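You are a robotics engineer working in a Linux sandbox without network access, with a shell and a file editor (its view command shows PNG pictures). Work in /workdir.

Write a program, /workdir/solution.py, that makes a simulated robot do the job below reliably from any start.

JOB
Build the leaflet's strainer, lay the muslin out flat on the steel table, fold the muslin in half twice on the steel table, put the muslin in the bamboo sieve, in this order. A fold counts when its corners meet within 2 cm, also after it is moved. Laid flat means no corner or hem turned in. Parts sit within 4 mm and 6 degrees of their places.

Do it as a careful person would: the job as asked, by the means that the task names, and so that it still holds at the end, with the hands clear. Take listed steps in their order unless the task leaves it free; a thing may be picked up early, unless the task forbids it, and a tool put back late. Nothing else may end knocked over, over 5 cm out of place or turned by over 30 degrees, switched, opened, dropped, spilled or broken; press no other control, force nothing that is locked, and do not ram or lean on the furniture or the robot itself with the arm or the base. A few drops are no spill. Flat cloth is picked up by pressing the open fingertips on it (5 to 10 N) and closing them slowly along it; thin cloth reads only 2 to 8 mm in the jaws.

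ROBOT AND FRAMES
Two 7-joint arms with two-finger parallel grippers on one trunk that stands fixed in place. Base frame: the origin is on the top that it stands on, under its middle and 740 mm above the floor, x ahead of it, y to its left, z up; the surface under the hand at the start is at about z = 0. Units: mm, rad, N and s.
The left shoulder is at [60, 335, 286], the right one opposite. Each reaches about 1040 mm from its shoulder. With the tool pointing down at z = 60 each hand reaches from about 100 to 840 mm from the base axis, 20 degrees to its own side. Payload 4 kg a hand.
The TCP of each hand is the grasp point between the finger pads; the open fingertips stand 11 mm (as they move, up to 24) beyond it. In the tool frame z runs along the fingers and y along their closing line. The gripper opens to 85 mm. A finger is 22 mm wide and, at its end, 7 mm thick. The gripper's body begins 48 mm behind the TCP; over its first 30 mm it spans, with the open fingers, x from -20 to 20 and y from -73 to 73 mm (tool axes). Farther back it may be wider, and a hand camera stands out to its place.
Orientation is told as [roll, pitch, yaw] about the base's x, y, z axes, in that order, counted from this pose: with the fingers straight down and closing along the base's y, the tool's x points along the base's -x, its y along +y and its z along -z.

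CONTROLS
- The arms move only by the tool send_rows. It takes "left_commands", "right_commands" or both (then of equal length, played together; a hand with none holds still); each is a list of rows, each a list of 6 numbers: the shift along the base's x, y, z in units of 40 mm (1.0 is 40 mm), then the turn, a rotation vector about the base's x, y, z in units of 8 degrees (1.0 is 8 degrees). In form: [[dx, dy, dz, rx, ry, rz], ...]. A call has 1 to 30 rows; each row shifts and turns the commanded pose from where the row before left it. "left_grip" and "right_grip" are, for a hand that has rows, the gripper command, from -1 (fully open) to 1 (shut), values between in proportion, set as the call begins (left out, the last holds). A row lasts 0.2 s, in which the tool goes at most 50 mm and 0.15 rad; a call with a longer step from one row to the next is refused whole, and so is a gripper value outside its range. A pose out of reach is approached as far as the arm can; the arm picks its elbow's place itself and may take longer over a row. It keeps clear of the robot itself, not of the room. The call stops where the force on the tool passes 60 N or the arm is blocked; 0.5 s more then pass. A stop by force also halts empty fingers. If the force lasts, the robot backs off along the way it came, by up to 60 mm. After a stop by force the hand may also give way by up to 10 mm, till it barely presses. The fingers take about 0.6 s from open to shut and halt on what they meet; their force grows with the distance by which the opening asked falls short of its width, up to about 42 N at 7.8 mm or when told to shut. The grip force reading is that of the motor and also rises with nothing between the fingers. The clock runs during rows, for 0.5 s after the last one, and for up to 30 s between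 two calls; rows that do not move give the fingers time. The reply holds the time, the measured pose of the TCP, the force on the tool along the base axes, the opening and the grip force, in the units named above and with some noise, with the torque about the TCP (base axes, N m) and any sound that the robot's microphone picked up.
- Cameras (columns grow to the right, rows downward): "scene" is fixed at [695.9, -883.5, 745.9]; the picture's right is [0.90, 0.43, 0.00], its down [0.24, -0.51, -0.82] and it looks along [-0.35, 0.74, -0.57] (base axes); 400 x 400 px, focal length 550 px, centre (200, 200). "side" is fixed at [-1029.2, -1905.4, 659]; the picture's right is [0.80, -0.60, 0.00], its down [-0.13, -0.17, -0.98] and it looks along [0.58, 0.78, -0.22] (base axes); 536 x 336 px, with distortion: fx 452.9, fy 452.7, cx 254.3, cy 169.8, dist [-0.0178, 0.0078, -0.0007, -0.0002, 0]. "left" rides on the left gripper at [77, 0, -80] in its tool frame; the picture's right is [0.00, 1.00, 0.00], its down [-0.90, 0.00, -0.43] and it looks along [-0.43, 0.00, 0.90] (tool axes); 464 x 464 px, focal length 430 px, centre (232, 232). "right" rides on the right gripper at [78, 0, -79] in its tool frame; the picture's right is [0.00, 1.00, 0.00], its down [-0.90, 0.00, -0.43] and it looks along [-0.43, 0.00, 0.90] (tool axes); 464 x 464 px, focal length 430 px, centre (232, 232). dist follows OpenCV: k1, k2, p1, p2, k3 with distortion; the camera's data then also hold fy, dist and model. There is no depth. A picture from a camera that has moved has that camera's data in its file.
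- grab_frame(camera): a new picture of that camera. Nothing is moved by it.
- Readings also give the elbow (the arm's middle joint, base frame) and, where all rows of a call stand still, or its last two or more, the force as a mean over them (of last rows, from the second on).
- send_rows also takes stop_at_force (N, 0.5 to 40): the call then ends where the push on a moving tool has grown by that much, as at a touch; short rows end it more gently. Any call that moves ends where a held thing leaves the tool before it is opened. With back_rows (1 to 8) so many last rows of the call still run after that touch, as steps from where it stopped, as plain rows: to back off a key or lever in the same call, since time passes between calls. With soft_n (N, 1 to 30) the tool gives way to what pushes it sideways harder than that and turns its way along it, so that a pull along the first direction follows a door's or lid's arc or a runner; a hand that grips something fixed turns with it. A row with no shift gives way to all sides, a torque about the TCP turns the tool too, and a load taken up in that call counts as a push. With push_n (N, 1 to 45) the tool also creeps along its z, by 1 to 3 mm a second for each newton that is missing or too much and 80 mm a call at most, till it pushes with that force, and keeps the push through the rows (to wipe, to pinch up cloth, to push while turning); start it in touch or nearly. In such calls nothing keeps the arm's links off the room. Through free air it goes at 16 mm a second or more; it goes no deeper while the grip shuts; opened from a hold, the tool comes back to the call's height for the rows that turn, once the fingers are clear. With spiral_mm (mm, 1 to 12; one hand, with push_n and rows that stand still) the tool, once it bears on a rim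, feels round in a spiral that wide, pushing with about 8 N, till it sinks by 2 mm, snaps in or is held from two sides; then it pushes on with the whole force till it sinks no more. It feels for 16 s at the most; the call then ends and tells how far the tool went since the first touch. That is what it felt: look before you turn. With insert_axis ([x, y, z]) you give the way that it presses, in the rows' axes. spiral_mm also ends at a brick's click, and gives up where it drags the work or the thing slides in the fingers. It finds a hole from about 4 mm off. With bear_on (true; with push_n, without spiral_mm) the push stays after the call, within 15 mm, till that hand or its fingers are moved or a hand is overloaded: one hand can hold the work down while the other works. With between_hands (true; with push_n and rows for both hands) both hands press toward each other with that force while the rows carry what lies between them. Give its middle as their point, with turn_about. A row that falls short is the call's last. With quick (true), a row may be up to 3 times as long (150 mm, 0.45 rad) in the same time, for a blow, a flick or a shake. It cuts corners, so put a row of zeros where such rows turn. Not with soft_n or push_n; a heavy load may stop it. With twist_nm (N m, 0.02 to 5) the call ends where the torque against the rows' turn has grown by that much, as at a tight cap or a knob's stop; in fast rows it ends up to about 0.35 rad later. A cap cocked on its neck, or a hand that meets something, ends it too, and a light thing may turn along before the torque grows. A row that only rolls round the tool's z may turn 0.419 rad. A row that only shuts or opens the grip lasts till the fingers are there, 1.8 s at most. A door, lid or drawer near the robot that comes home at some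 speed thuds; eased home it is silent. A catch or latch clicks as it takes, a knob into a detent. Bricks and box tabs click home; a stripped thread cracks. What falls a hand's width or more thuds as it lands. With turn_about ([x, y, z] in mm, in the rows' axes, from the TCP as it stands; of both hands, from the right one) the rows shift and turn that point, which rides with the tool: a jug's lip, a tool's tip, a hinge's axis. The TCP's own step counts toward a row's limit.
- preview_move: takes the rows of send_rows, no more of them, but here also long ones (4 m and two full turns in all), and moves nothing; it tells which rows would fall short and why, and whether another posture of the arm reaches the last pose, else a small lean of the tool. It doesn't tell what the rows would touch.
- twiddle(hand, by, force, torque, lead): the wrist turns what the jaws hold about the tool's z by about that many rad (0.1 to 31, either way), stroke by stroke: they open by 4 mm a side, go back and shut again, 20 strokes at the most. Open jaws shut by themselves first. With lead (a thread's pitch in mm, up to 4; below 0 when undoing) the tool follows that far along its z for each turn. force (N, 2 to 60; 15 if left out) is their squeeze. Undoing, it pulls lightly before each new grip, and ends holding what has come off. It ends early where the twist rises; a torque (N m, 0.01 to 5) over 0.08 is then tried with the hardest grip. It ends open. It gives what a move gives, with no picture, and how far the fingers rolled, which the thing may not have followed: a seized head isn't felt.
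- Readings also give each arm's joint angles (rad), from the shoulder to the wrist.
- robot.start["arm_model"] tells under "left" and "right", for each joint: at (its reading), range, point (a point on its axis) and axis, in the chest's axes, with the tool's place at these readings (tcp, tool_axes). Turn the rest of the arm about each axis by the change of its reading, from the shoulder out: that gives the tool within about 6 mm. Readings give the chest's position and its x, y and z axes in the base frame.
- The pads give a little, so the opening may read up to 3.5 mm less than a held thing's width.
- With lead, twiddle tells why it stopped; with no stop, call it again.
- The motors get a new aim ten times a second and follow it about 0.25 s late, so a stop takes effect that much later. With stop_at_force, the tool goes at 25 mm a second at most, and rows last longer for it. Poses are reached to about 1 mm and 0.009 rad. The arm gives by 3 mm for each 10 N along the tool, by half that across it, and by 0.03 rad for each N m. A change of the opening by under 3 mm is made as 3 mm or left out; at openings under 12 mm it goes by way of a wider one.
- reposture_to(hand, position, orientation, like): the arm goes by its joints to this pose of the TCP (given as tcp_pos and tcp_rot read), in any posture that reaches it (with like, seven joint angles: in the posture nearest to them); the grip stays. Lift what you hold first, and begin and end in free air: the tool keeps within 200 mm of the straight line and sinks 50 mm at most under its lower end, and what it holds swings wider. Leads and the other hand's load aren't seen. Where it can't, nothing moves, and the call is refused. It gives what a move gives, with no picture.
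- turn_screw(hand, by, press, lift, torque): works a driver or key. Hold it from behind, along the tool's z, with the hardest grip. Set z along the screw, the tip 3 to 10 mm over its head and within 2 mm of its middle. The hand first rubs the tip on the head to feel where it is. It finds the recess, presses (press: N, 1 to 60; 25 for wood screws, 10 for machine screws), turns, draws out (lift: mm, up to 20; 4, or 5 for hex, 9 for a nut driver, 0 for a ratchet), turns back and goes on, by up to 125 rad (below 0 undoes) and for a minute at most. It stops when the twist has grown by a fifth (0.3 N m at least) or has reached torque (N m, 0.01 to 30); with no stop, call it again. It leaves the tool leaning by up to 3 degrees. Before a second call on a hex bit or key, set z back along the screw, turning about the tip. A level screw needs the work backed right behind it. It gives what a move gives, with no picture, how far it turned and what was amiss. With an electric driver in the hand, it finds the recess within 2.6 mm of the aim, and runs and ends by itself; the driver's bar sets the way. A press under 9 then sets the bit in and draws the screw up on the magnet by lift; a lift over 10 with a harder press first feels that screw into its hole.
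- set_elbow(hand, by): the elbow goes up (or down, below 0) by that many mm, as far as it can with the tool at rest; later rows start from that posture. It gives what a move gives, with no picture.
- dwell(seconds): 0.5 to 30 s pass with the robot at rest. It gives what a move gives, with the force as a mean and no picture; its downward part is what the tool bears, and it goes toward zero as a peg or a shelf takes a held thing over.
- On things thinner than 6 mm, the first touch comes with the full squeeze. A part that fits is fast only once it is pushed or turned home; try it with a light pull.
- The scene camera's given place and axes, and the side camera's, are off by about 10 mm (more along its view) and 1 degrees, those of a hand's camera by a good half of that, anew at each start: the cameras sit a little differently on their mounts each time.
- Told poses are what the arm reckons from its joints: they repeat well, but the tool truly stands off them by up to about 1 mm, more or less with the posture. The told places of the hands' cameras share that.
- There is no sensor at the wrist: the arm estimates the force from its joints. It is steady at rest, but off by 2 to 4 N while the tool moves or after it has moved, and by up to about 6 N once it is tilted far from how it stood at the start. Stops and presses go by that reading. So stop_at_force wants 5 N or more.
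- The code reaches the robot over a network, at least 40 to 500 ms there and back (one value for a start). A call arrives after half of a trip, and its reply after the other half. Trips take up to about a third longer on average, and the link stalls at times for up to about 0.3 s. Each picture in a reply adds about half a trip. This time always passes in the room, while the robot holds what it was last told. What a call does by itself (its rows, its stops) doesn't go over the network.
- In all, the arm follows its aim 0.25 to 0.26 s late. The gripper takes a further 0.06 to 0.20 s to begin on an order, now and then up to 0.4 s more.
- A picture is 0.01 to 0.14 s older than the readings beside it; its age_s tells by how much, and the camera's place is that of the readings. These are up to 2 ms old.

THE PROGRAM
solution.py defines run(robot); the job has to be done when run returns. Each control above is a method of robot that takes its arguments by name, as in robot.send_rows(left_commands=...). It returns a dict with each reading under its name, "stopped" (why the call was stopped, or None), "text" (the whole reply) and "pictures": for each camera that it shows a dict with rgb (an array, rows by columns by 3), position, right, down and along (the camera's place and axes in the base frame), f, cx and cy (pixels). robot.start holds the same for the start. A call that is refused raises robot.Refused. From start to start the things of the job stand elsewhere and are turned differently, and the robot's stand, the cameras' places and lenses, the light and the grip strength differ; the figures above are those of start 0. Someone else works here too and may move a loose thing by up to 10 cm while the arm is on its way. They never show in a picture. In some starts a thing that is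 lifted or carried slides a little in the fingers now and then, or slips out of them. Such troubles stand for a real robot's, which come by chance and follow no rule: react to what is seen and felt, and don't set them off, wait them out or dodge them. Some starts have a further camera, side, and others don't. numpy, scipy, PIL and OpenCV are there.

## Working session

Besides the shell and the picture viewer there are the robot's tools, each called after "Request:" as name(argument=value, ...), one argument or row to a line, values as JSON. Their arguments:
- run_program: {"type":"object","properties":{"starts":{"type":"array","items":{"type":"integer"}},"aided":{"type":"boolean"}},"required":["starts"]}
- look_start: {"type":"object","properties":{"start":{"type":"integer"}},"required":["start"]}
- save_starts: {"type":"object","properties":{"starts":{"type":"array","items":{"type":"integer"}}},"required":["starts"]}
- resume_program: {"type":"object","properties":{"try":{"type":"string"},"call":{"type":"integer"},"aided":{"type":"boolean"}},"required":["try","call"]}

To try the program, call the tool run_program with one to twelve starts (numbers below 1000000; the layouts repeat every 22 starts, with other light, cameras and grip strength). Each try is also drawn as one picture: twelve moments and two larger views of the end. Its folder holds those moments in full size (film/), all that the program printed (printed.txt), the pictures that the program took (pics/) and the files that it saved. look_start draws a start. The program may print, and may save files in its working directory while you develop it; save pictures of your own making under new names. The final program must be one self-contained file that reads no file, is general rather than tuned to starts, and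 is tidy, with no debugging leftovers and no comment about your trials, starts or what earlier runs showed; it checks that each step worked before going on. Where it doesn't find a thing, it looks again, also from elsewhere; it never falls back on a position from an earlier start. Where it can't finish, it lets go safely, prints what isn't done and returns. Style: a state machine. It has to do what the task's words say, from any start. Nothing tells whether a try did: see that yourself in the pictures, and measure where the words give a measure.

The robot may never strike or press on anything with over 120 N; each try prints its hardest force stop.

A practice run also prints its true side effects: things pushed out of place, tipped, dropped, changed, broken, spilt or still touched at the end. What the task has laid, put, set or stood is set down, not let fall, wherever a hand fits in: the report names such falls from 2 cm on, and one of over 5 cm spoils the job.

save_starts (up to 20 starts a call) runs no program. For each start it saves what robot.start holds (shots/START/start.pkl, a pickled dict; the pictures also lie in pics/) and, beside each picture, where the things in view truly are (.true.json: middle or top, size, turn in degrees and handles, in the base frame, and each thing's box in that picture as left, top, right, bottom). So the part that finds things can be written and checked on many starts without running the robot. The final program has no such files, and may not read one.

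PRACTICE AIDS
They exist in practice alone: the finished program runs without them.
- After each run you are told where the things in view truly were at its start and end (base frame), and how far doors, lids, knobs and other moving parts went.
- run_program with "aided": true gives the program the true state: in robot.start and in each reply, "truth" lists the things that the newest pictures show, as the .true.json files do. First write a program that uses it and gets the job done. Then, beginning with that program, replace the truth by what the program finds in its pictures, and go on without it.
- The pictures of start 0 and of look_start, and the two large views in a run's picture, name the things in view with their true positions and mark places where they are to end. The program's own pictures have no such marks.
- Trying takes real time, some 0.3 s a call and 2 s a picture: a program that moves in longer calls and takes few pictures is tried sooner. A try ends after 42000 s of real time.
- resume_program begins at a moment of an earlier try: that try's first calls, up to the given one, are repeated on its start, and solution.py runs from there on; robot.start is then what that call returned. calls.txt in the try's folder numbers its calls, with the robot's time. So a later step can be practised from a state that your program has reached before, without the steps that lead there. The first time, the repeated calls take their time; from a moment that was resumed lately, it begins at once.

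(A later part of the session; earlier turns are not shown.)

View /workdir/tmp/v.png

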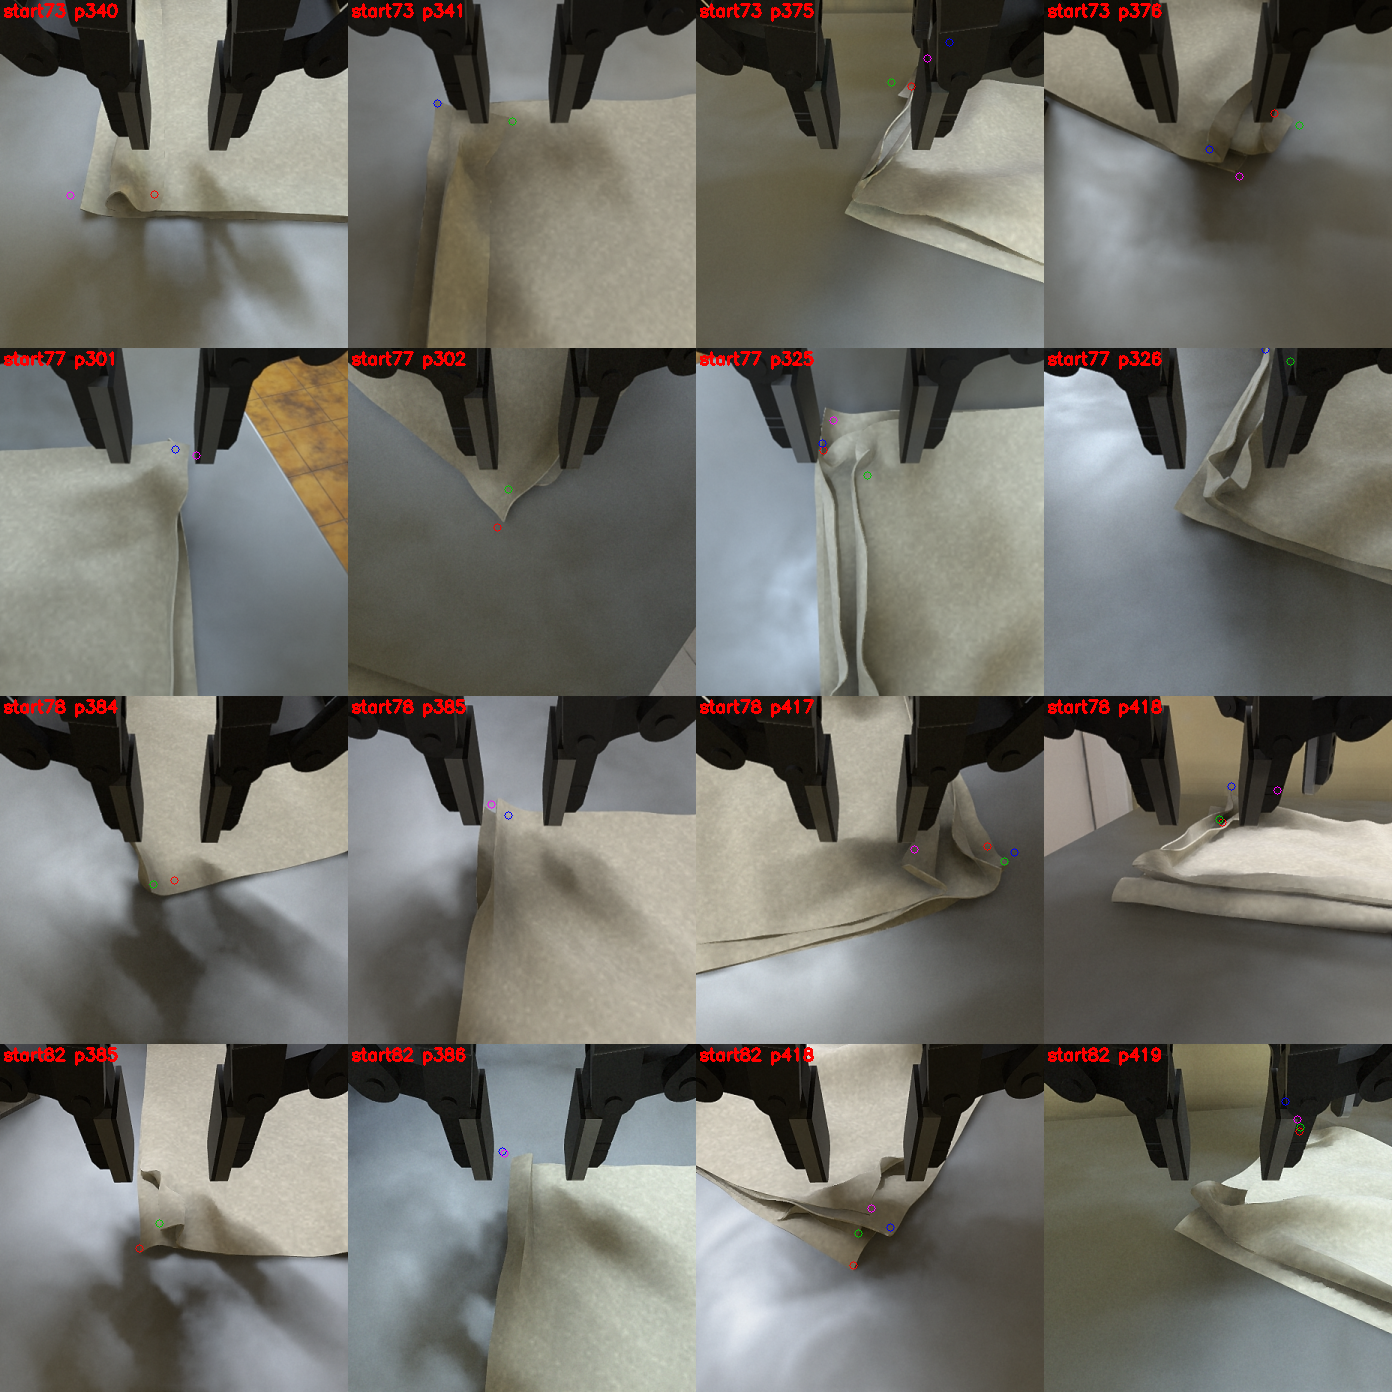

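```bash
cd /workdir; wc -l src/*; cat src/65_muslin.py
```

```text
  107 src/10_geometry.py
  317 src/20_vision.py
  135 src/30_outline.py
  339 src/40_motion.py
  305 src/50_strainer.py
  200 src/60_courses.py
  362 src/65_muslin.py
  138 src/70_job.py
   44 src/shim.py
 1947 total


# ---------------------------------------------------------------- the muslin

SIEVE_WALLS = Shape("sieve", tuple(box for wall in ((99, 108), (-108, -99))
                                  for box in ((wall, (-108, 108), (0, 42)), ((-108, 108), wall, (0, 42)))), 90)


class OutOfReach(Setback):
    """The muslin lies where the hands cannot work on it."""


class Muslin:
    """Spreads, folds and carries the muslin with both hands."""

    def __init__(self, arms, room):
        self.arms, self.room = arms, room
        self.lanes = [lanes_in(room, stack) for stack in STACKS]
        self.place, self.outline = min(self.lanes[0])[2], None
        self.folds, self.fold_way = 0, None
        self.lays, self.turned, self.shifts, self.misses = 0, False, 0, 0
        self.flaws = []                       # how rumpled it was before each smoothing since it was last put down
        self.tried_tips, self.doubt = [], 0.0

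    # ---- looking

    def glance(self, place):
        """A view from each hand, looking back towards the robot, where the steel mirrors least."""
        return self.arms.look_from({
            hand: self.arms.viewpoint(hand, at_height(place + [-15, 50 * SIDE[hand]], 0), 560,
                                      [180 + 35 * SIDE[hand]], (20, 28)) for hand in HANDS})

    def look(self):
        """Finds the outline, and looks from elsewhere for as long as that shows more of it."""
        views, place, unseen = [], self.place, np.inf
        for elsewhere in ((330, -60), (330, 260), (200, 60), None):
            views += self.glance(np.clip(place, (230, -90), (420, 170)))
            self.outline, place = find_cloth(views, self.room), elsewhere
            if self.outline is not None:
                if not 12 <= len(self.outline.hidden) < unseen - 8:
                    break
                place, unseen = self.outline.hidden.mean(axis=0), len(self.outline.hidden)
        if self.outline is None:
            raise Setback("the muslin is not in view on the table")
        self.place = self.outline.middle
        note('LOOK', len(views), round(self.outline.area / HEM ** 2, 2), self.outline.sides, self.outline.dents, self.place, true('muslin'))

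    def edges(self, poses, way, ahead, aside=np.nan):
        """How much farther than expected each hand's camera sees the cloth end, ahead of its fingertips in these poses
        and beside them. Not a number where it sees no edge."""
        found = []
        for hand in HANDS:
            view, tips = self.arms.look(hand), fingertips(poses[hand])
            outward = unit(tips - fingertips(poses[OTHER[hand]]))
            found.append([edge_beyond(view, tips + ahead * way, np.sign(ahead) * way, -outward),
                          edge_beyond(view, tips + aside * outward + 20 * way, outward, way) if aside > 0 else np.nan])
        note('hems', np.array(found).ravel())
        return np.transpose(found)

    @property
    def stack(self):
        return STACKS[self.folds]

    @property
    def cover(self):
        """The area that it covers, as a share of what it should."""
        return self.outline.area / np.prod(self.stack.size)

    @property
    def flaw(self):
        return np.maximum([*self.outline.dents - 8, *shortfall(self.outline, self.stack) - 10], 0).sum()

    def is_in_shape(self):
        """Whether it lacks no more than smoothing."""
        if self.cover < (0.74 if self.turned and self.lays > 1 else 0.85):
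            return False
        return (self.outline.sides < np.tile(self.stack.size, 2) * 1.03 + 9).all()

    def is_neat(self):
        """Whether no corner or hem is turned in. A corner that only curls up looks a little blunt however often it is stroked."""
        allowance = 4 * (len(self.flaws) > 1)
        return (self.cover > 0.92 and self.outline.dents.max() <= 12 + allowance
                and shortfall(self.outline, self.stack).max() <= 16 + allowance)

    def yields_to_smoothing(self):
        least = 3 if self.turned or self.folds else 1
        return len(self.flaws) < least or len(self.flaws) < 5 and self.flaw < self.flaws[-1] - 6

    def lies_in(self, sieve):
        """Whether the sieve's floor is covered with cloth, and its rim is bare."""
        self.arms.park("left")
        view = self.arms.look_at("right", sieve.pose[:3], 370, [270], [0])
        points = Grid((-104, -104), (105, 105), 2.0).points
        out = np.abs(points).max(axis=-1)
        cloth = pale(*view.tint) & view.clear
        floor, rim = (sample(cloth, view.project(to_base(sieve.pose, at_height(points, z)))) for z in (8, 42))
        note('END', floor[out < 60].mean(), rim[out > 101].mean(), true('muslin'))
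        return floor[out < 60].mean() > 0.5 and rim[out > 101].mean() < 0.06

    # ---- handling

    def follow(self, course, step=30, **options):
        self.arms.move({hand: [poses[hand] for poses in course] for hand in course[0]}, step=step, **options)

    def carry(self, course, first, last, step):
        """Follows part of a course. If a hand has lost the cloth, takes it back to where the course began."""
        arms = self.arms
        try:
            self.follow(course[first:last], step)
            if min(map(arms.opening, HANDS)) < 0.4:
                raise Slipped("the muslin is not between the fingers")
        except Setback:
            reached = np.argmin([length(poses["left"] - arms.pose("left")) for poses in course[:last]])
            back = course[reached:0:-1] + [{hand: p + pose(z=self.stack.skim + 2) for hand, p in course[0].items()}]
            self.follow(back, step, despite_slips=True)
            self.let_go()
            self.misses, self.flaws = self.misses + 1, []
            raise

    def hover(self, poses, opening):
        self.arms.travel({hand: p + pose(z=85) for hand, p in poses.items()}, opening)

    def pinch(self, poses, gathered=None):
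        """Presses the open fingertips on the cloth, gathers it between the hands if asked to, and closes them along it."""
        arms = self.arms
        arms.move({hand: p + pose(z=6) for hand, p in poses.items()}, step=20, rest=2)
        arms.shift(HANDS, (0, 0, 0), rest=7, push_n=9)
        if gathered and length(gathered["left"] - poses["left"]) > 3:
            arms.move({hand: arms.pose(hand) + gathered[hand] - poses[hand] for hand in HANDS}, step=8, push_n=9)
        arms.grip(HANDS, 0, push_n=9)
        note('pinched', [arms.opening(h) for h in HANDS])

    def take_edge(self, course, inward, inset=np.nan):
        """Pinches the edge at which a course begins, after a close look at it, and lifts it a little. Gives the cloth's offset to the left hand's side."""
        self.hover(course[0], self.stack.opening)
        hems, sides = self.edges(course[0], inward, -EDGE_INSET, inset)
        if np.isnan(hems).any() and not self.misses:
            self.misses += 1
            raise Setback("the muslin's edge is not where it was")
        course[0] = moved(course[0], -inward, np.nan_to_num(hems))
        rel('b', course[0], inward)
        self.pinch(course[0])
        self.carry(course, 1, 2, 30)
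        return offset(sides)

    def let_go(self, opening=PINCH_OPENING):
        self.arms.grip(HANDS, opening)
        self.arms.shift(HANDS, (0, 0, 70), step=18, rest=0)

    def put_down(self, opening):
        self.let_go(opening)
        self.misses, self.flaws = 0, []

    def shift(self):
        """Draws it over the table, by its leading edge, to a lane that suits the way it lies."""
        yaw = heading(self.outline.box[1] - self.outline.box[0])
        goal = min(lane for lane in self.lanes[self.folds] if abs(wrap(lane[1] - yaw, 90)) <= 8)[2]
        if length(goal - self.place) < 35:
            goal = goal + 55 * direction(270 + 135 * self.shifts)
        self.shifts += 1
        way, rim = unit(goal - self.place), self.outline.points
        point = rim[(unit(rim - self.place) @ way).argmax()] - 30 * way
        plans = [plan_course(self.room, [{hand: unwound(hand, pose(*point, 0, yaw)) + pose(*by)} for by in ((0, 0), goal - self.place)])
                 for hand in HANDS for yaw in range(0, 360, 60)]
        (hand, press), = min(plans, key=lambda plan: plan[0])[1][0].items()
        note('SHIFT', hand, press, goal, min(p[0] for p in plans))
        self.arms.drag(hand, press + pose(z=self.stack.skim), goal - self.place)
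        self.place = goal

    # ---- smoothing

    def plan_stroke(self, corners, end, outward, run):
        best, plan, start = 2.0, None, end - run * outward
        for rank, place in enumerate(holds_for(corners, start, outward)):
            for turn, (stroker, holder), yaw in itertools.product((90, 270, 0, 180), (HANDS, HANDS[::-1]),
                                                                  (heading(start - place), 180, 120, 240)):
                hold, first = unwound(holder, pose(*place, 0, yaw)), unwound(stroker, pose(*start, 0, heading(outward) + turn))
                extra = 0.15 * rank + 0.4 * (turn % 180 == 0)
                if extra < best:
                    stations = [{holder: hold, stroker: first + pose(*ahead * outward)} for ahead in (0, run)]
                    cost, course = plan_course(self.room, stations, best - extra, give=(45, 25, 35))
                    if course:
                        best, plan = cost + extra - 0.05, (stroker, holder, course)
        return plan

    def stroke(self, corners, end, outward, run):
        """Holds the cloth down with one hand and brushes outward just over it with the other. Tells whether they could reach."""
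        arms, plan = self.arms, self.plan_stroke(corners, end, outward, run)
        if plan is None:
            note('UNREACHED', end, outward)
            return False
        stroker, holder, (first, last) = plan
        arms.travel({hand: p + pose(z=60) for hand, p in first.items()}, 0)
        arms.move({hand: p + pose(z=self.stack.skim) for hand, p in first.items()}, step=20)
        arms.shift([holder], (0, 0, 0), rest=3, push_n=20, bear_on=True)
        if self.folds:
            arms.shift([stroker], (0, 0, 0), rest=2, push_n=4)
            arms.move({stroker: arms.pose(stroker) + last[stroker] - first[stroker]}, step=7, push_n=4)
        else:
            arms.move({stroker: last[stroker] + pose(z=self.stack.skim)}, step=5, stop_at_force=9)
        note('stroke', arms.readings['stopped'], stroker, first[stroker], arms.pose(stroker) - last[stroker], arms.force(stroker), arms.force(holder))
        arms.shift(HANDS, (0, 0, 60), step=30)
        return True

    def smooth(self):
        """Strokes out what is turned in, by turns along the hems and along the diagonals."""
        note('PASS', len(self.flaws))
        strokes = strokes_for(self.outline, self.stack, len(self.flaws) % 2)
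        reached = [self.stroke(self.outline.corners, *stroke) for stroke in strokes]
        if reached and not any(reached):
            raise OutOfReach("a corner of the muslin is out of reach")
        self.flaws.append(self.flaw)

    def uncurl(self, corners, poses, way, run):
        """Strokes out the curls that the fingers have left in a hem."""
        for hand, p in poses.items():
            outward = unit(fingertips(p) - fingertips(poses[OTHER[hand]]))
            self.stroke(corners, fingertips(p) + (self.stack.flap + 15) * way + 10 * outward, way, run)
        snap(self.arms, 'stroked', poses, way)

    # ---- laying out

    def plan_laying(self, lifting, start, span, splay, tilt, free, folds=0, limit=np.inf):
        """The easiest way on from the first lines of a lift to laying the muslin in a lane: cost, up, down, and its middle then."""
        holds = [hold for hold in TWO_HANDED if plan_line(self.room, lifting[:1], 1.5, [hold], free=free)[2]]
        best, plan = min(min(self.lanes[folds])[0] + 2, limit), None
        for extra, angle, middle in sorted((cost + abs(wrap(angle - start[YAW])) / 300, angle, middle)
                                           for cost, angle, middle in self.lanes[folds]):
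            if extra + 0.25 > best:
                break
            up, down = trailing(start, middle, angle, STACKS[folds].size[1], tilt)
            lines = lifting + [line(p, span, splay) for p in up + down] + [line(down[-1], HEM - 30 if splay else span, splay)]
            cost, _, course = plan_line(self.room, lines, min(1.5, best - extra), holds, free=free)
            if course:
                best, plan = cost + extra, (cost + extra, course[:-1 - len(down)], course[-1 - len(down):-1], middle)
        return plan

    def plan_spreading(self, a, b, flipped):
        """Plans lifting the muslin by two tips, and laying it out with the same or the other face up."""
        inset = 16 + 5 * (self.misses % 3)
        tips = [pose(*tip.place - inset * tip.outward, 0, heading(tip.outward)) for tip in ((a, b) if flipped else (b, a))]
        start, splay, way = edge_pose(*tips), 135 if flipped else 45, (tips[0] - tips[1])[:2]
        for tip, side in zip(tips, (1, -1)):
            tip[YAW] = start[YAW] + side * splay + wrap(tip[YAW] - start[YAW] - side * splay)
        span = min(length(way), HEM - 50)
        gathered = [tip - pose(*side * unit(way) * (length(way) - span) / 2) for tip, side in zip(tips, (1, -1))]
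        return self.plan_laying([tips, gathered, [tip + pose(z=60) for tip in gathered]], start, span, splay, 0, (YAW, PITCH))

    def spread(self):
        """Lifts the muslin by the two tips likeliest to be the ends of a hem, draws it taut between them and lays it out."""
        arms, outline, flipped = self.arms, self.outline, self.lays % 4 == 0

        def cost(pair):
            tried = sum(length(tip.place - place) < 55 for tip in pair for place in self.tried_tips)
            return hem_cost(outline, *pair) + self.doubt * tried

        for a, b in sorted(itertools.permutations(outline.tips, 2), key=cost)[:10]:
            plan = self.plan_spreading(a, b, flipped) if length(a.place - b.place) > 130 else None
            note('PAIR', cost((a, b)), a.place, a.angle, b.place, b.angle, 'flip', flipped, plan and plan[2][-1])
            if plan:
                break
        else:
            raise OutOfReach("no two tips of the muslin are within reach")
        _, up, down, middle = plan
        self.tried_tips, self.doubt = [a.place, b.place], 0.3 * self.misses
        self.hover(up[0], PINCH_OPENING)
        self.pinch(up[0], up[1])
        self.carry(up[1:], 1, 2, 30)
        self.follow(up[3:], 40, despite_slips=True)
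        self.follow([widened(up[-1], HEM - 28)], 3, stop_at_force=7, despite_slips=True)
        span = length(fingertips(arms.pose("left")) - fingertips(arms.pose("right"))) - 8
        note('stretch', 0, span + 8, [arms.opening(h) for h in HANDS])
        down = [widened(poses, span) for poses in down]
        self.follow(down, despite_slips=True)
        self.put_down(PINCH_OPENING)
        self.place, self.lays, self.turned = middle, self.lays + 1, flipped
        self.tried_tips, self.doubt = [fingertips(p) for p in down[-1].values()], 1.5 if span < HEM - 55 else 0.3

    def plan_turning(self, a, b):
        start, span, grip = edge_grip(a, b, self.stack)
        plan = self.plan_laying([grip, line(start + pose(z=60), span - 2)], start, span - 2, 0, 20, (PITCH,))
        note('PAIR', 0, a, 0, b, 0, 'TURN', plan and plan[2][-1])
        return plan and (direction(start[YAW]), *plan[1:])

    def sound_hems(self):
        """The ends of the hems that lie straight and open, the soundest first."""
        outline = self.outline
        if self.is_in_shape():
            return sorted(((outline.corners[k - 1], outline.corners[k], outline.dents[[k - 1, k]].max()) for k in range(4)), key=lambda h: h[2])
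        hems = [(a.place, b.place, hem_cost(outline, a, b)) for a, b in itertools.permutations(outline.tips, 2)]
        note('hemcosts', sorted(round(h[2], 2) for h in hems)[:3])
        return sorted((hem for hem in hems if hem[2] < 0.9 and length(hem[0] - hem[1]) > HEM - 45
                       and all(length(end - tip) > 55 for end in hem[:2] for tip in self.tried_tips)), key=lambda h: h[2])

    def turn_over(self):
        """Lays the muslin out by a hem with the other face up, so that corners tucked under it come to lie on top."""
        plan = next(filter(None, (self.plan_turning(a, b) for a, b, _ in self.sound_hems())), None)
        if plan is None:
            if not self.is_in_shape():
                return self.spread()
            raise OutOfReach("no hem of the muslin is within reach")
        inward, up, down, middle = plan
        self.take_edge(up, inward)
        self.follow(up[2:], 40, despite_slips=True)
        self.follow(down, despite_slips=True)
        self.put_down(48)
        self.place, self.lays, self.turned = middle, self.lays + 1, True
        self.tried_tips = [fingertips(p) for p in down[-1].values()]
        way = unit(np.mean(self.tried_tips, axis=0) - middle)
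        snap(self.arms, 'up', down[-1], way)
        self.uncurl(middle + HEM / 2 ** 0.5 * direction(heading(way) + np.arange(45, 360, 90)).T, down[-1], way, 110)

    # ---- folding and stowing

    def plan_edge(self, lines, limit=4.0):
        cost, _, course = plan_line(self.room, lines, limit, give=(25, 35, 35), free=(PITCH,))
        return cost, course

    def fold(self):
        """Lays one edge on the opposite one: the edge for which this fold and the next are easiest."""
        options, stack, inset = [], self.stack, END_INSET
        for k in (1, 3) if self.folds else range(4):
            corners = np.roll(self.outline.corners, -k, axis=0)
            cost, course = self.plan_edge(folding(corners, stack))
            if course and not self.folds:
                cost += min(5, *(self.plan_edge(folding(np.roll(halved(corners), j, axis=0), STACKS[1]))[0] for j in (1, 3))) / 2
                cost += 1.0 * (length(corners[:2].mean(axis=0) - np.mean(self.tried_tips or [[0, 0]], axis=0)) > 90)
            options.append((cost, course, corners))
        _, course, corners = min(options, key=lambda option: option[0])
        note('FOLD', self.folds, [o[0] for o in options])
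        if course is None:
            raise OutOfReach("the muslin's corners are out of reach")
        way, leftward = direction(edge_pose(*corners[:1:-1])[YAW]), unit(fingertips(course[-1]["left"]) - fingertips(course[-1]["right"]))
        held = self.take_edge(course, direction(edge_pose(*corners[:2])[YAW]), inset)
        self.carry(course, 2, -2, 18)
        aside = offset(self.edges(course[-3], way, 60, inset)[1]) - held
        course[-3:] = [moved(poses, leftward, [aside] * 2) for poses in course[-3:]]
        self.carry(course, -3, -1, 18)
        hems = self.edges(course[-1], way, stack.flap)[0]
        down = moved(course[-1], way, np.nan_to_num(hems))
        self.follow([down], 10, despite_slips=True)
        self.put_down(30)
        self.folds, self.fold_way, self.place = self.folds + 1, way, halved(corners).mean(axis=0)
        snap(self.arms, 'up', down, way)
        for p, corner in zip(down.values(), corners[:1:-1]):
            self.stroke(halved(corners), corner + 14 * unit(corners[2:].mean(axis=0) - corner) - (CREEP - 12) * way, way, 80)
        snap(self.arms, 'stroked', down, way)

    def stow(self, sieve):
        """Takes the folded muslin by its last crease and lays it in the sieve."""
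        self.room.things = [Thing(SIEVE_WALLS, sieve.pose) if thing is sieve else thing for thing in self.room.things]
        corners = max((np.roll(self.outline.box, k, axis=0) for k in range(4)),
                      key=lambda corners: direction(edge_pose(*corners[:2])[YAW]) @ self.fold_way)
        cost, course = min((self.plan_edge(stowing(corners, sieve.pose, turn)) for turn in range(0, 360, 90)), key=lambda plan: plan[0])
        note('STOW', cost)
        if course is None:
            raise OutOfReach("the folded muslin is out of reach")
        self.take_edge(course, direction(edge_pose(*corners[:2])[YAW]))
        self.carry(course, 2, -4, 25)
        snap(self.arms, 'hang', course[-5], self.fold_way)
        self.follow(course[-4:], 15, despite_slips=True)
        self.put_down(26)
```

```bash
cd /workdir; cat src/70_job.py; cat src/60_courses.py
```

```text
# ---------------------------------------------------------------- the state machine

State = Enum("State", "SURVEY INSPECT ADD_BATTEN ADD_SIEVE ASSESS SPREAD SMOOTH TURN_OVER SHIFT FOLD STOW VERIFY DONE")


class Job:
    """Each state's action gives the next state. A setback leads to the state's fallback, which looks again."""

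    def __init__(self, robot):
        self.robot, self.room = robot, Room()
        self.arms = Arms(robot, self.room)
        self.strainer = Strainer(self.arms, self.room)
        self.muslin = None
        self.built = self.laid_flat = self.stowed = False
        # For each state: its action, its fallback, and how often it may be entered.
        self.states = {
            State.SURVEY: (self.survey, State.SURVEY, 3),
            State.INSPECT: (self.inspect, State.INSPECT, 36),
            State.ADD_BATTEN: (self.add_batten, State.INSPECT, 16),
            State.ADD_SIEVE: (self.add_sieve, State.INSPECT, 8),
            State.ASSESS: (self.assess, State.ASSESS, 90),
            State.SPREAD: (self.spread, State.ASSESS, 25),
            State.SMOOTH: (self.smooth, State.ASSESS, 30),
            State.TURN_OVER: (self.turn_over, State.ASSESS, 10),
            State.SHIFT: (self.shift, State.ASSESS, 10),
            State.FOLD: (self.fold, State.ASSESS, 14),
            State.STOW: (self.stow, State.ASSESS, 8),
            State.VERIFY: (self.verify, State.ASSESS, 8)}

    def run(self):
        state, entries = State.SURVEY, Counter()
        while state is not State.DONE:
            action, fallback, limit = self.states[state]
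            entries[state] += 1
            if entries[state] > limit:
                break
            note('STATE', state.name)
            try:
                state = action()
            except OutOfReach as setback:
                note('SETBACK', setback)
                print(f"{state.name}: {setback}")
                state = State.SHIFT
            except (Setback, self.robot.Refused) as setback:
                note('SETBACK', setback)
                print(f"{state.name}: {setback}")
                state = fallback
                with suppress(Setback, self.robot.Refused):
                    self.arms.settle()
        with suppress(Setback, self.robot.Refused):
            self.arms.settle()
            self.arms.park(*HANDS)
        print("Done." if state is State.DONE else "Not done: " + ", ".join(self.steps_left()) + ".")

    def steps_left(self):
        steps = {"building the strainer": self.built, "laying the muslin out flat": self.laid_flat,
                 "folding the muslin twice": self.laid_flat and self.muslin.folds == 2, "putting the muslin in the sieve": False}
        return [step for step, done in steps.items() if not done]

    def survey(self):
        self.strainer.survey()
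        return State.INSPECT

    def inspect(self):
        strainer = self.strainer
        strainer.inspect_pan()
        note('pan', strainer.pan.pose, [(p.pose, round(p.match, 2)) for k in SEATS for p in strainer.parts[k]], true('pan'), true('sieve'))
        self.built = not strainer.free_seats(SIEVE)
        if not self.built:
            return State.ADD_BATTEN if strainer.free_seats(BATTEN) and not strainer.parts[SIEVE] else State.ADD_SIEVE
        self.muslin = self.muslin or Muslin(self.arms, self.room)
        keep(self)
        return State.VERIFY if self.stowed else State.ASSESS

    def add_batten(self):
        self.strainer.add(BATTEN)
        return State.INSPECT

    def add_sieve(self):
        self.strainer.add(SIEVE)
        return State.INSPECT

    def assess(self):
        """Looks at the muslin and chooses what it needs. After a fold that has gone wrong it is spread out anew."""
        muslin = self.muslin
        muslin.look()
        if muslin.is_in_shape():
            if muslin.is_neat() or muslin.folds and len(muslin.flaws) > 0:
                self.laid_flat = True
                note('FLAT', muslin.folds)
                return State.STOW if muslin.folds == 2 else State.FOLD
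            if muslin.yields_to_smoothing():
                return State.SMOOTH
            if not muslin.folds and muslin.cover > 0.89:
                return State.TURN_OVER
        if muslin.folds and V.get('on'):
            return State.STOW if muslin.folds == 2 else State.FOLD
        muslin.folds = 0
        return State.TURN_OVER if muslin.cover > 0.5 and muslin.sound_hems() else State.SPREAD

    def spread(self):
        self.muslin.spread()
        return State.ASSESS

    def smooth(self):
        self.muslin.smooth()
        return State.ASSESS

    def turn_over(self):
        self.muslin.turn_over()
        return State.ASSESS

    def shift(self):
        self.muslin.shift()
        return State.ASSESS

    def fold(self):
        self.muslin.fold()
        return State.ASSESS

    def stow(self):
        self.strainer.inspect_pan()
        if not self.strainer.free_seats(SIEVE):
            self.muslin.stow(self.strainer.parts[SIEVE][0])
            self.stowed = True
        return State.INSPECT

    def verify(self):
        self.stowed = self.muslin.lies_in(self.strainer.parts[SIEVE][0])
        if not self.stowed:
            raise Setback("the muslin does not lie wholly in the sieve")
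        return State.DONE


def run(robot):
    Job(robot).run()


# ---------------------------------------------------------------- courses for the muslin

HEM = 315            # the muslin's side
LAYING_DRAG = 60     # how far its trailing end is drawn over the table
EDGE_INSET = 9       # how far inside an edge the middle between the open fingertips comes down
CREEP = 13           # how far a pinch at a hem draws the cloth along
END_INSET = 24       # and how far from that edge's ends


@dataclass(frozen=True)
class Stack:
    """How to handle the muslin with so many layers."""
    size: tuple
    opening: float   # of the fingers before a pinch
    lean: float      # that lets one fingertip bear on the cloth and the other on the table
    skim: float      # the height at which a fingertip passes just over it
    flap: float      # how far its edge, once smoothed, lies beyond the place where it was let go


STACKS = (Stack((HEM, HEM), 34, 2, 2.5, 33), Stack((HEM, 156), 40, 3, 4.5, 36), Stack((158, 155), 41, 4, 8, 0))


def widened(poses, span):
    """The two hands' poses, with their fingertips so far apart."""
    way = fingertips(poses["left"]) - fingertips(poses["right"])
    return {hand: p + pose(*SIDE[hand] * unit(way) * (span - length(way)) / 2) for hand, p in poses.items()}


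def moved(poses, way, distances):
    """The two hands' poses, each moved so far along this way."""
    return {hand: poses[hand] + pose(*distance * way) for hand, distance in zip(HANDS, distances)}


def offset(sides):
    """How far to the left hand's side a cloth lies whose two side edges lie so much farther out than expected."""
    return np.nansum(sides * [1, -1]) / max(1, np.isfinite(sides).sum())


def plan_course(room, stations, limit=np.inf, give=(45, 45, 35), free=(YAW, PITCH, ROLL)):
    """Leans the hands to suit, at each of these poses of their fingertips. Gives the cost and the hands' poses.

    `give` is the yaw, pitch and roll that cost as much as a pose at the limit. At the first pose, only
    the `free` angles change.
    """
    hands = list(stations[0])
    leans, worst, course = np.zeros((len(hands), 6)), 0.0, []
    for station in stations:
        def poses(leans):
            return {hand: holding(station[hand] + lean) for hand, lean in zip(hands, leans)}

        def cost(leans, before=leans):
            return awkwardness(room, poses(leans)) + ((np.vstack([leans, leans - before])[:, 3:] / give) ** 2).sum() / 3

        changes = [way * change.reshape(-1, 6) for j, change in enumerate(np.eye(leans.size)) for way in (6, -6)
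                   if j % 6 in ((YAW, PITCH, ROLL) if course else free)]
        least, improving = cost(leans), True
        while improving and least > 0.02:
            improving = False
            for change in changes:
                while (value := cost(leans + change)) < least - 0.003:
                    least, leans, improving = value, leans + change, True
        course.append(poses(leans))
        on_the_way = zip(*(between(course[-2:][0][hand], course[-1][hand], 4) for hand in hands))
        worst = max(worst, least, *(awkwardness(room, dict(zip(hands, pair))) for pair in on_the_way))
        if worst > limit:
            return np.inf, None
    return worst, course


# Which hand takes the left end of a line of cloth, and how each is turned to it.
TWO_HANDED = list(itertools.product((HANDS, HANDS[::-1]), itertools.product((90, 270), repeat=2)))


def line(middle, span, splay=0.0):
    """The poses of the left and the right end of a line that lies across this pose, each so far turned outward."""
    return [placed(middle, pose(0, side * span / 2, 0, side * splay)) for side in (1, -1)]


def plan_line(room, lines, limit=3.0, holds=TWO_HANDED, **options):
    """The easiest way to hold a line of cloth by its ends and take it through these places: cost, hold and course.

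    Each place is given as the poses of the line's left and right end.
    """
    best = np.inf, None, None
    for hold in holds:
        stations = [{} for _ in lines]
        for ends, hand, yaw in zip(zip(*lines), *hold):
            tips = [placed(end, pose(yaw=yaw)) for end in ends]
            for station, tip in zip(stations, tips):
                station[hand] = tip + unwound(hand, tips[0]) - tips[0]
        cost, course = plan_course(room, stations, min(limit, best[0]), **options)
        if course:
            best = cost, hold, course
    return best


def edge_pose(left, right):
    """The pose midway between two points that has them to its left and its right."""
    return pose(*(left + right)[:2] / 2, 0, heading(left - right) - 90)


def edge_grip(a, b, stack, insets=(END_INSET, END_INSET)):
    """Where to pinch the edge from a to b: the pose midway between the hands, their span, and their line."""
    left, right = a + insets[0] * unit(b - a), b + insets[1] * unit(a - b)
    middle, span = placed(edge_pose(left, right), pose(EDGE_INSET)), length(left - right)
    return middle, span, line(middle - pose(pitch=stack.lean), span)


def folding(corners, stack):
    """The way of the first two corners over to the other two."""
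    a, b, c, d = corners
    start, span, grip = edge_grip(a, b, stack)
    end = placed(edge_pose(d, c), pose(-stack.flap - CREEP))
    way = pose(*(end - start)[:3], wrap(end[YAW] - start[YAW]))
    arc = ((0.04, 24, 0), (0.25, 76, 0), (0.48, 100, 0), (0.68, 86, 0), (0.88, 45, 5), (1, stack.skim + 8, 30))
    return [grip] + [line(start + share * way + pose(z=z, pitch=tilt), span) for share, z, tilt in arc]


def halved(corners):
    """The corners once the first two lie on the other two, beginning with the crease's ends."""
    a, b, c, d = corners
    return np.array([(a + d) / 2, (b + c) / 2, c, d]) - CREEP * unit(d - a)


def stowing(corners, sieve, turn):
    """The way of the folded muslin's first two corners up and into the sieve, with the rest trailing over its rim."""
    a, b, c, d = corners
    start, span, grip = edge_grip(a, b, STACKS[2], (20, 20))
    floor = pose(*sieve[:2], sieve[2] + 4, start[YAW] + wrap(sieve[YAW] + turn - start[YAW]))
    end = 20 - length(a + b - c - d) / 4
    lift = [placed(start, pose(ahead, 0, z)) for ahead, z in ((4, 45), (40, 130), (60, 190))]
    lay = [placed(floor, pose(end + behind, 0, z)) for behind, z in ((230, 190), (215, 150), (95, 95), (20, 42), (0, 8))]
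    return [grip] + [line(p, span - 3) for p in lift + list(between(lift[-1], lay[0], 4)) + lay[1:]]


def trailing(start, middle, angle, depth, tilt):
    """The way of a line of cloth up till so much hangs free below it, and its way down so that this trails into a lane."""
    drop = depth - 15
    end = placed(pose(*middle, 0, start[YAW] + wrap(angle - start[YAW])), pose(0.4 * depth))
    down = [placed(end, pose(-behind, 0, z, 0, lean * tilt)) for behind, z, lean in
            ((drop + LAYING_DRAG, drop + 30, 0), (0.5 * drop + 45, 0.5 * drop, 0), (40, 28, 1), (0, 6, 1))]
    up = start + pose(z=down[0][2])
    return [up, *between(up, down[0], 1 + int(abs(end[YAW] - start[YAW]) / 35))], down


def lanes_in(room, stack):
    """For each direction of laying, the cost and the best place for the muslin's middle."""
    middles, half = Grid((220, -60), (460, 300), 10).points.reshape(-1, 2), np.flip(stack.size) / 2
    rim = half * [p for p in itertools.product(np.linspace(-1, 1, 9), repeat=2) if 1 in np.abs(p)]
    corners = half * box_corners([(-1, 1)] * 2)
    lanes = []
    for angle in range(0, 360, 15):
        def laid(points):
            return middles[:, None] + points @ axes_of(pose(yaw=angle))[:2, :2].T

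        def free(points, z):
            return room.distances(at_height(laid(points), z).reshape(-1, 3)).reshape(len(middles), -1)

        needs = ((free(rim, 10), 55, 45), (free(corners, 10), 70, 45), (free(rim, 160), 110, 55),
                 (free(rim - [LAYING_DRAG + 30, 0], 10), 25, 65), (room.left_edge - laid(corners)[..., 1], 50, 35),
                 (length(laid(corners) - SHOULDER["left"][:2]), 230, 90))
        costs = sum((np.maximum(margin - distances.min(axis=1), 0) / scale) ** 2 for distances, margin, scale in needs)
        costs += (length(middles - [360, 0]) / 900) ** 2
        lanes.append((costs.min(), angle, middles[costs.argmin()]))
    return lanes


def shortfall(outline, stack):
    """By how much each of the outline's sides is too short."""
    return np.maximum(np.tile(stack.size, 2) - outline.sides, 0)


def strokes_for(outline, stack, diagonal):
    """Strokes (end, direction, length) out to each corner that is turned in or too near its neighbour."""
    corners, missing = outline.corners, shortfall(outline, stack)
    for k, dent in enumerate(outline.dents):
        hems = unit(corners[k] - corners[[(k + 1) % 4, k - 1]])
        if diagonal and dent > 12:
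            yield corners[k] + 8 * hems.sum(axis=0), unit(hems.sum(axis=0)), min(2 * dent + 50, 150)
        for hem, other, short in zip(hems, hems[::-1], missing[[k, k - 1]]):
            if short > 16 or dent > 12 and not diagonal:
                yield corners[k] - max(14, dent) * other + (15 + short) * hem, hem, min(2 * (dent + short) + 55, 150)


def holds_for(corners, start, outward):
    """The best places for holding the cloth with these corners down against a stroke from this start."""
    places = (start - back * outward + side * aside * across(outward)
              for aside in (0, 40, 70, 100) for back in (140, 180, 110, 85, 60, 35) for side in (1, -1)[:1 + bool(aside)]
              if np.hypot(back, aside) > 80)
    return [place for place in places if cv2.pointPolygonTest(np.float32(corners), place.tolist(), True) > 20][:5]


def hem_cost(outline, a, b):
    """Low where the outline between two tips looks like a whole hem between two corners."""
    span = length(b.place - a.place)
    bulge = (outline.stretch(a, b) - a.place) @ -across(unit(b.place - a.place))
    return (max(HEM - 10 - span, 4 * (span - HEM - 5), 0) / 100 + bulge.max() / 30 - bulge.min() / 100
            + sum(max(tip.angle - 92, (tip.angle - 92) / 6) for tip in (a, b)) / 40)
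```

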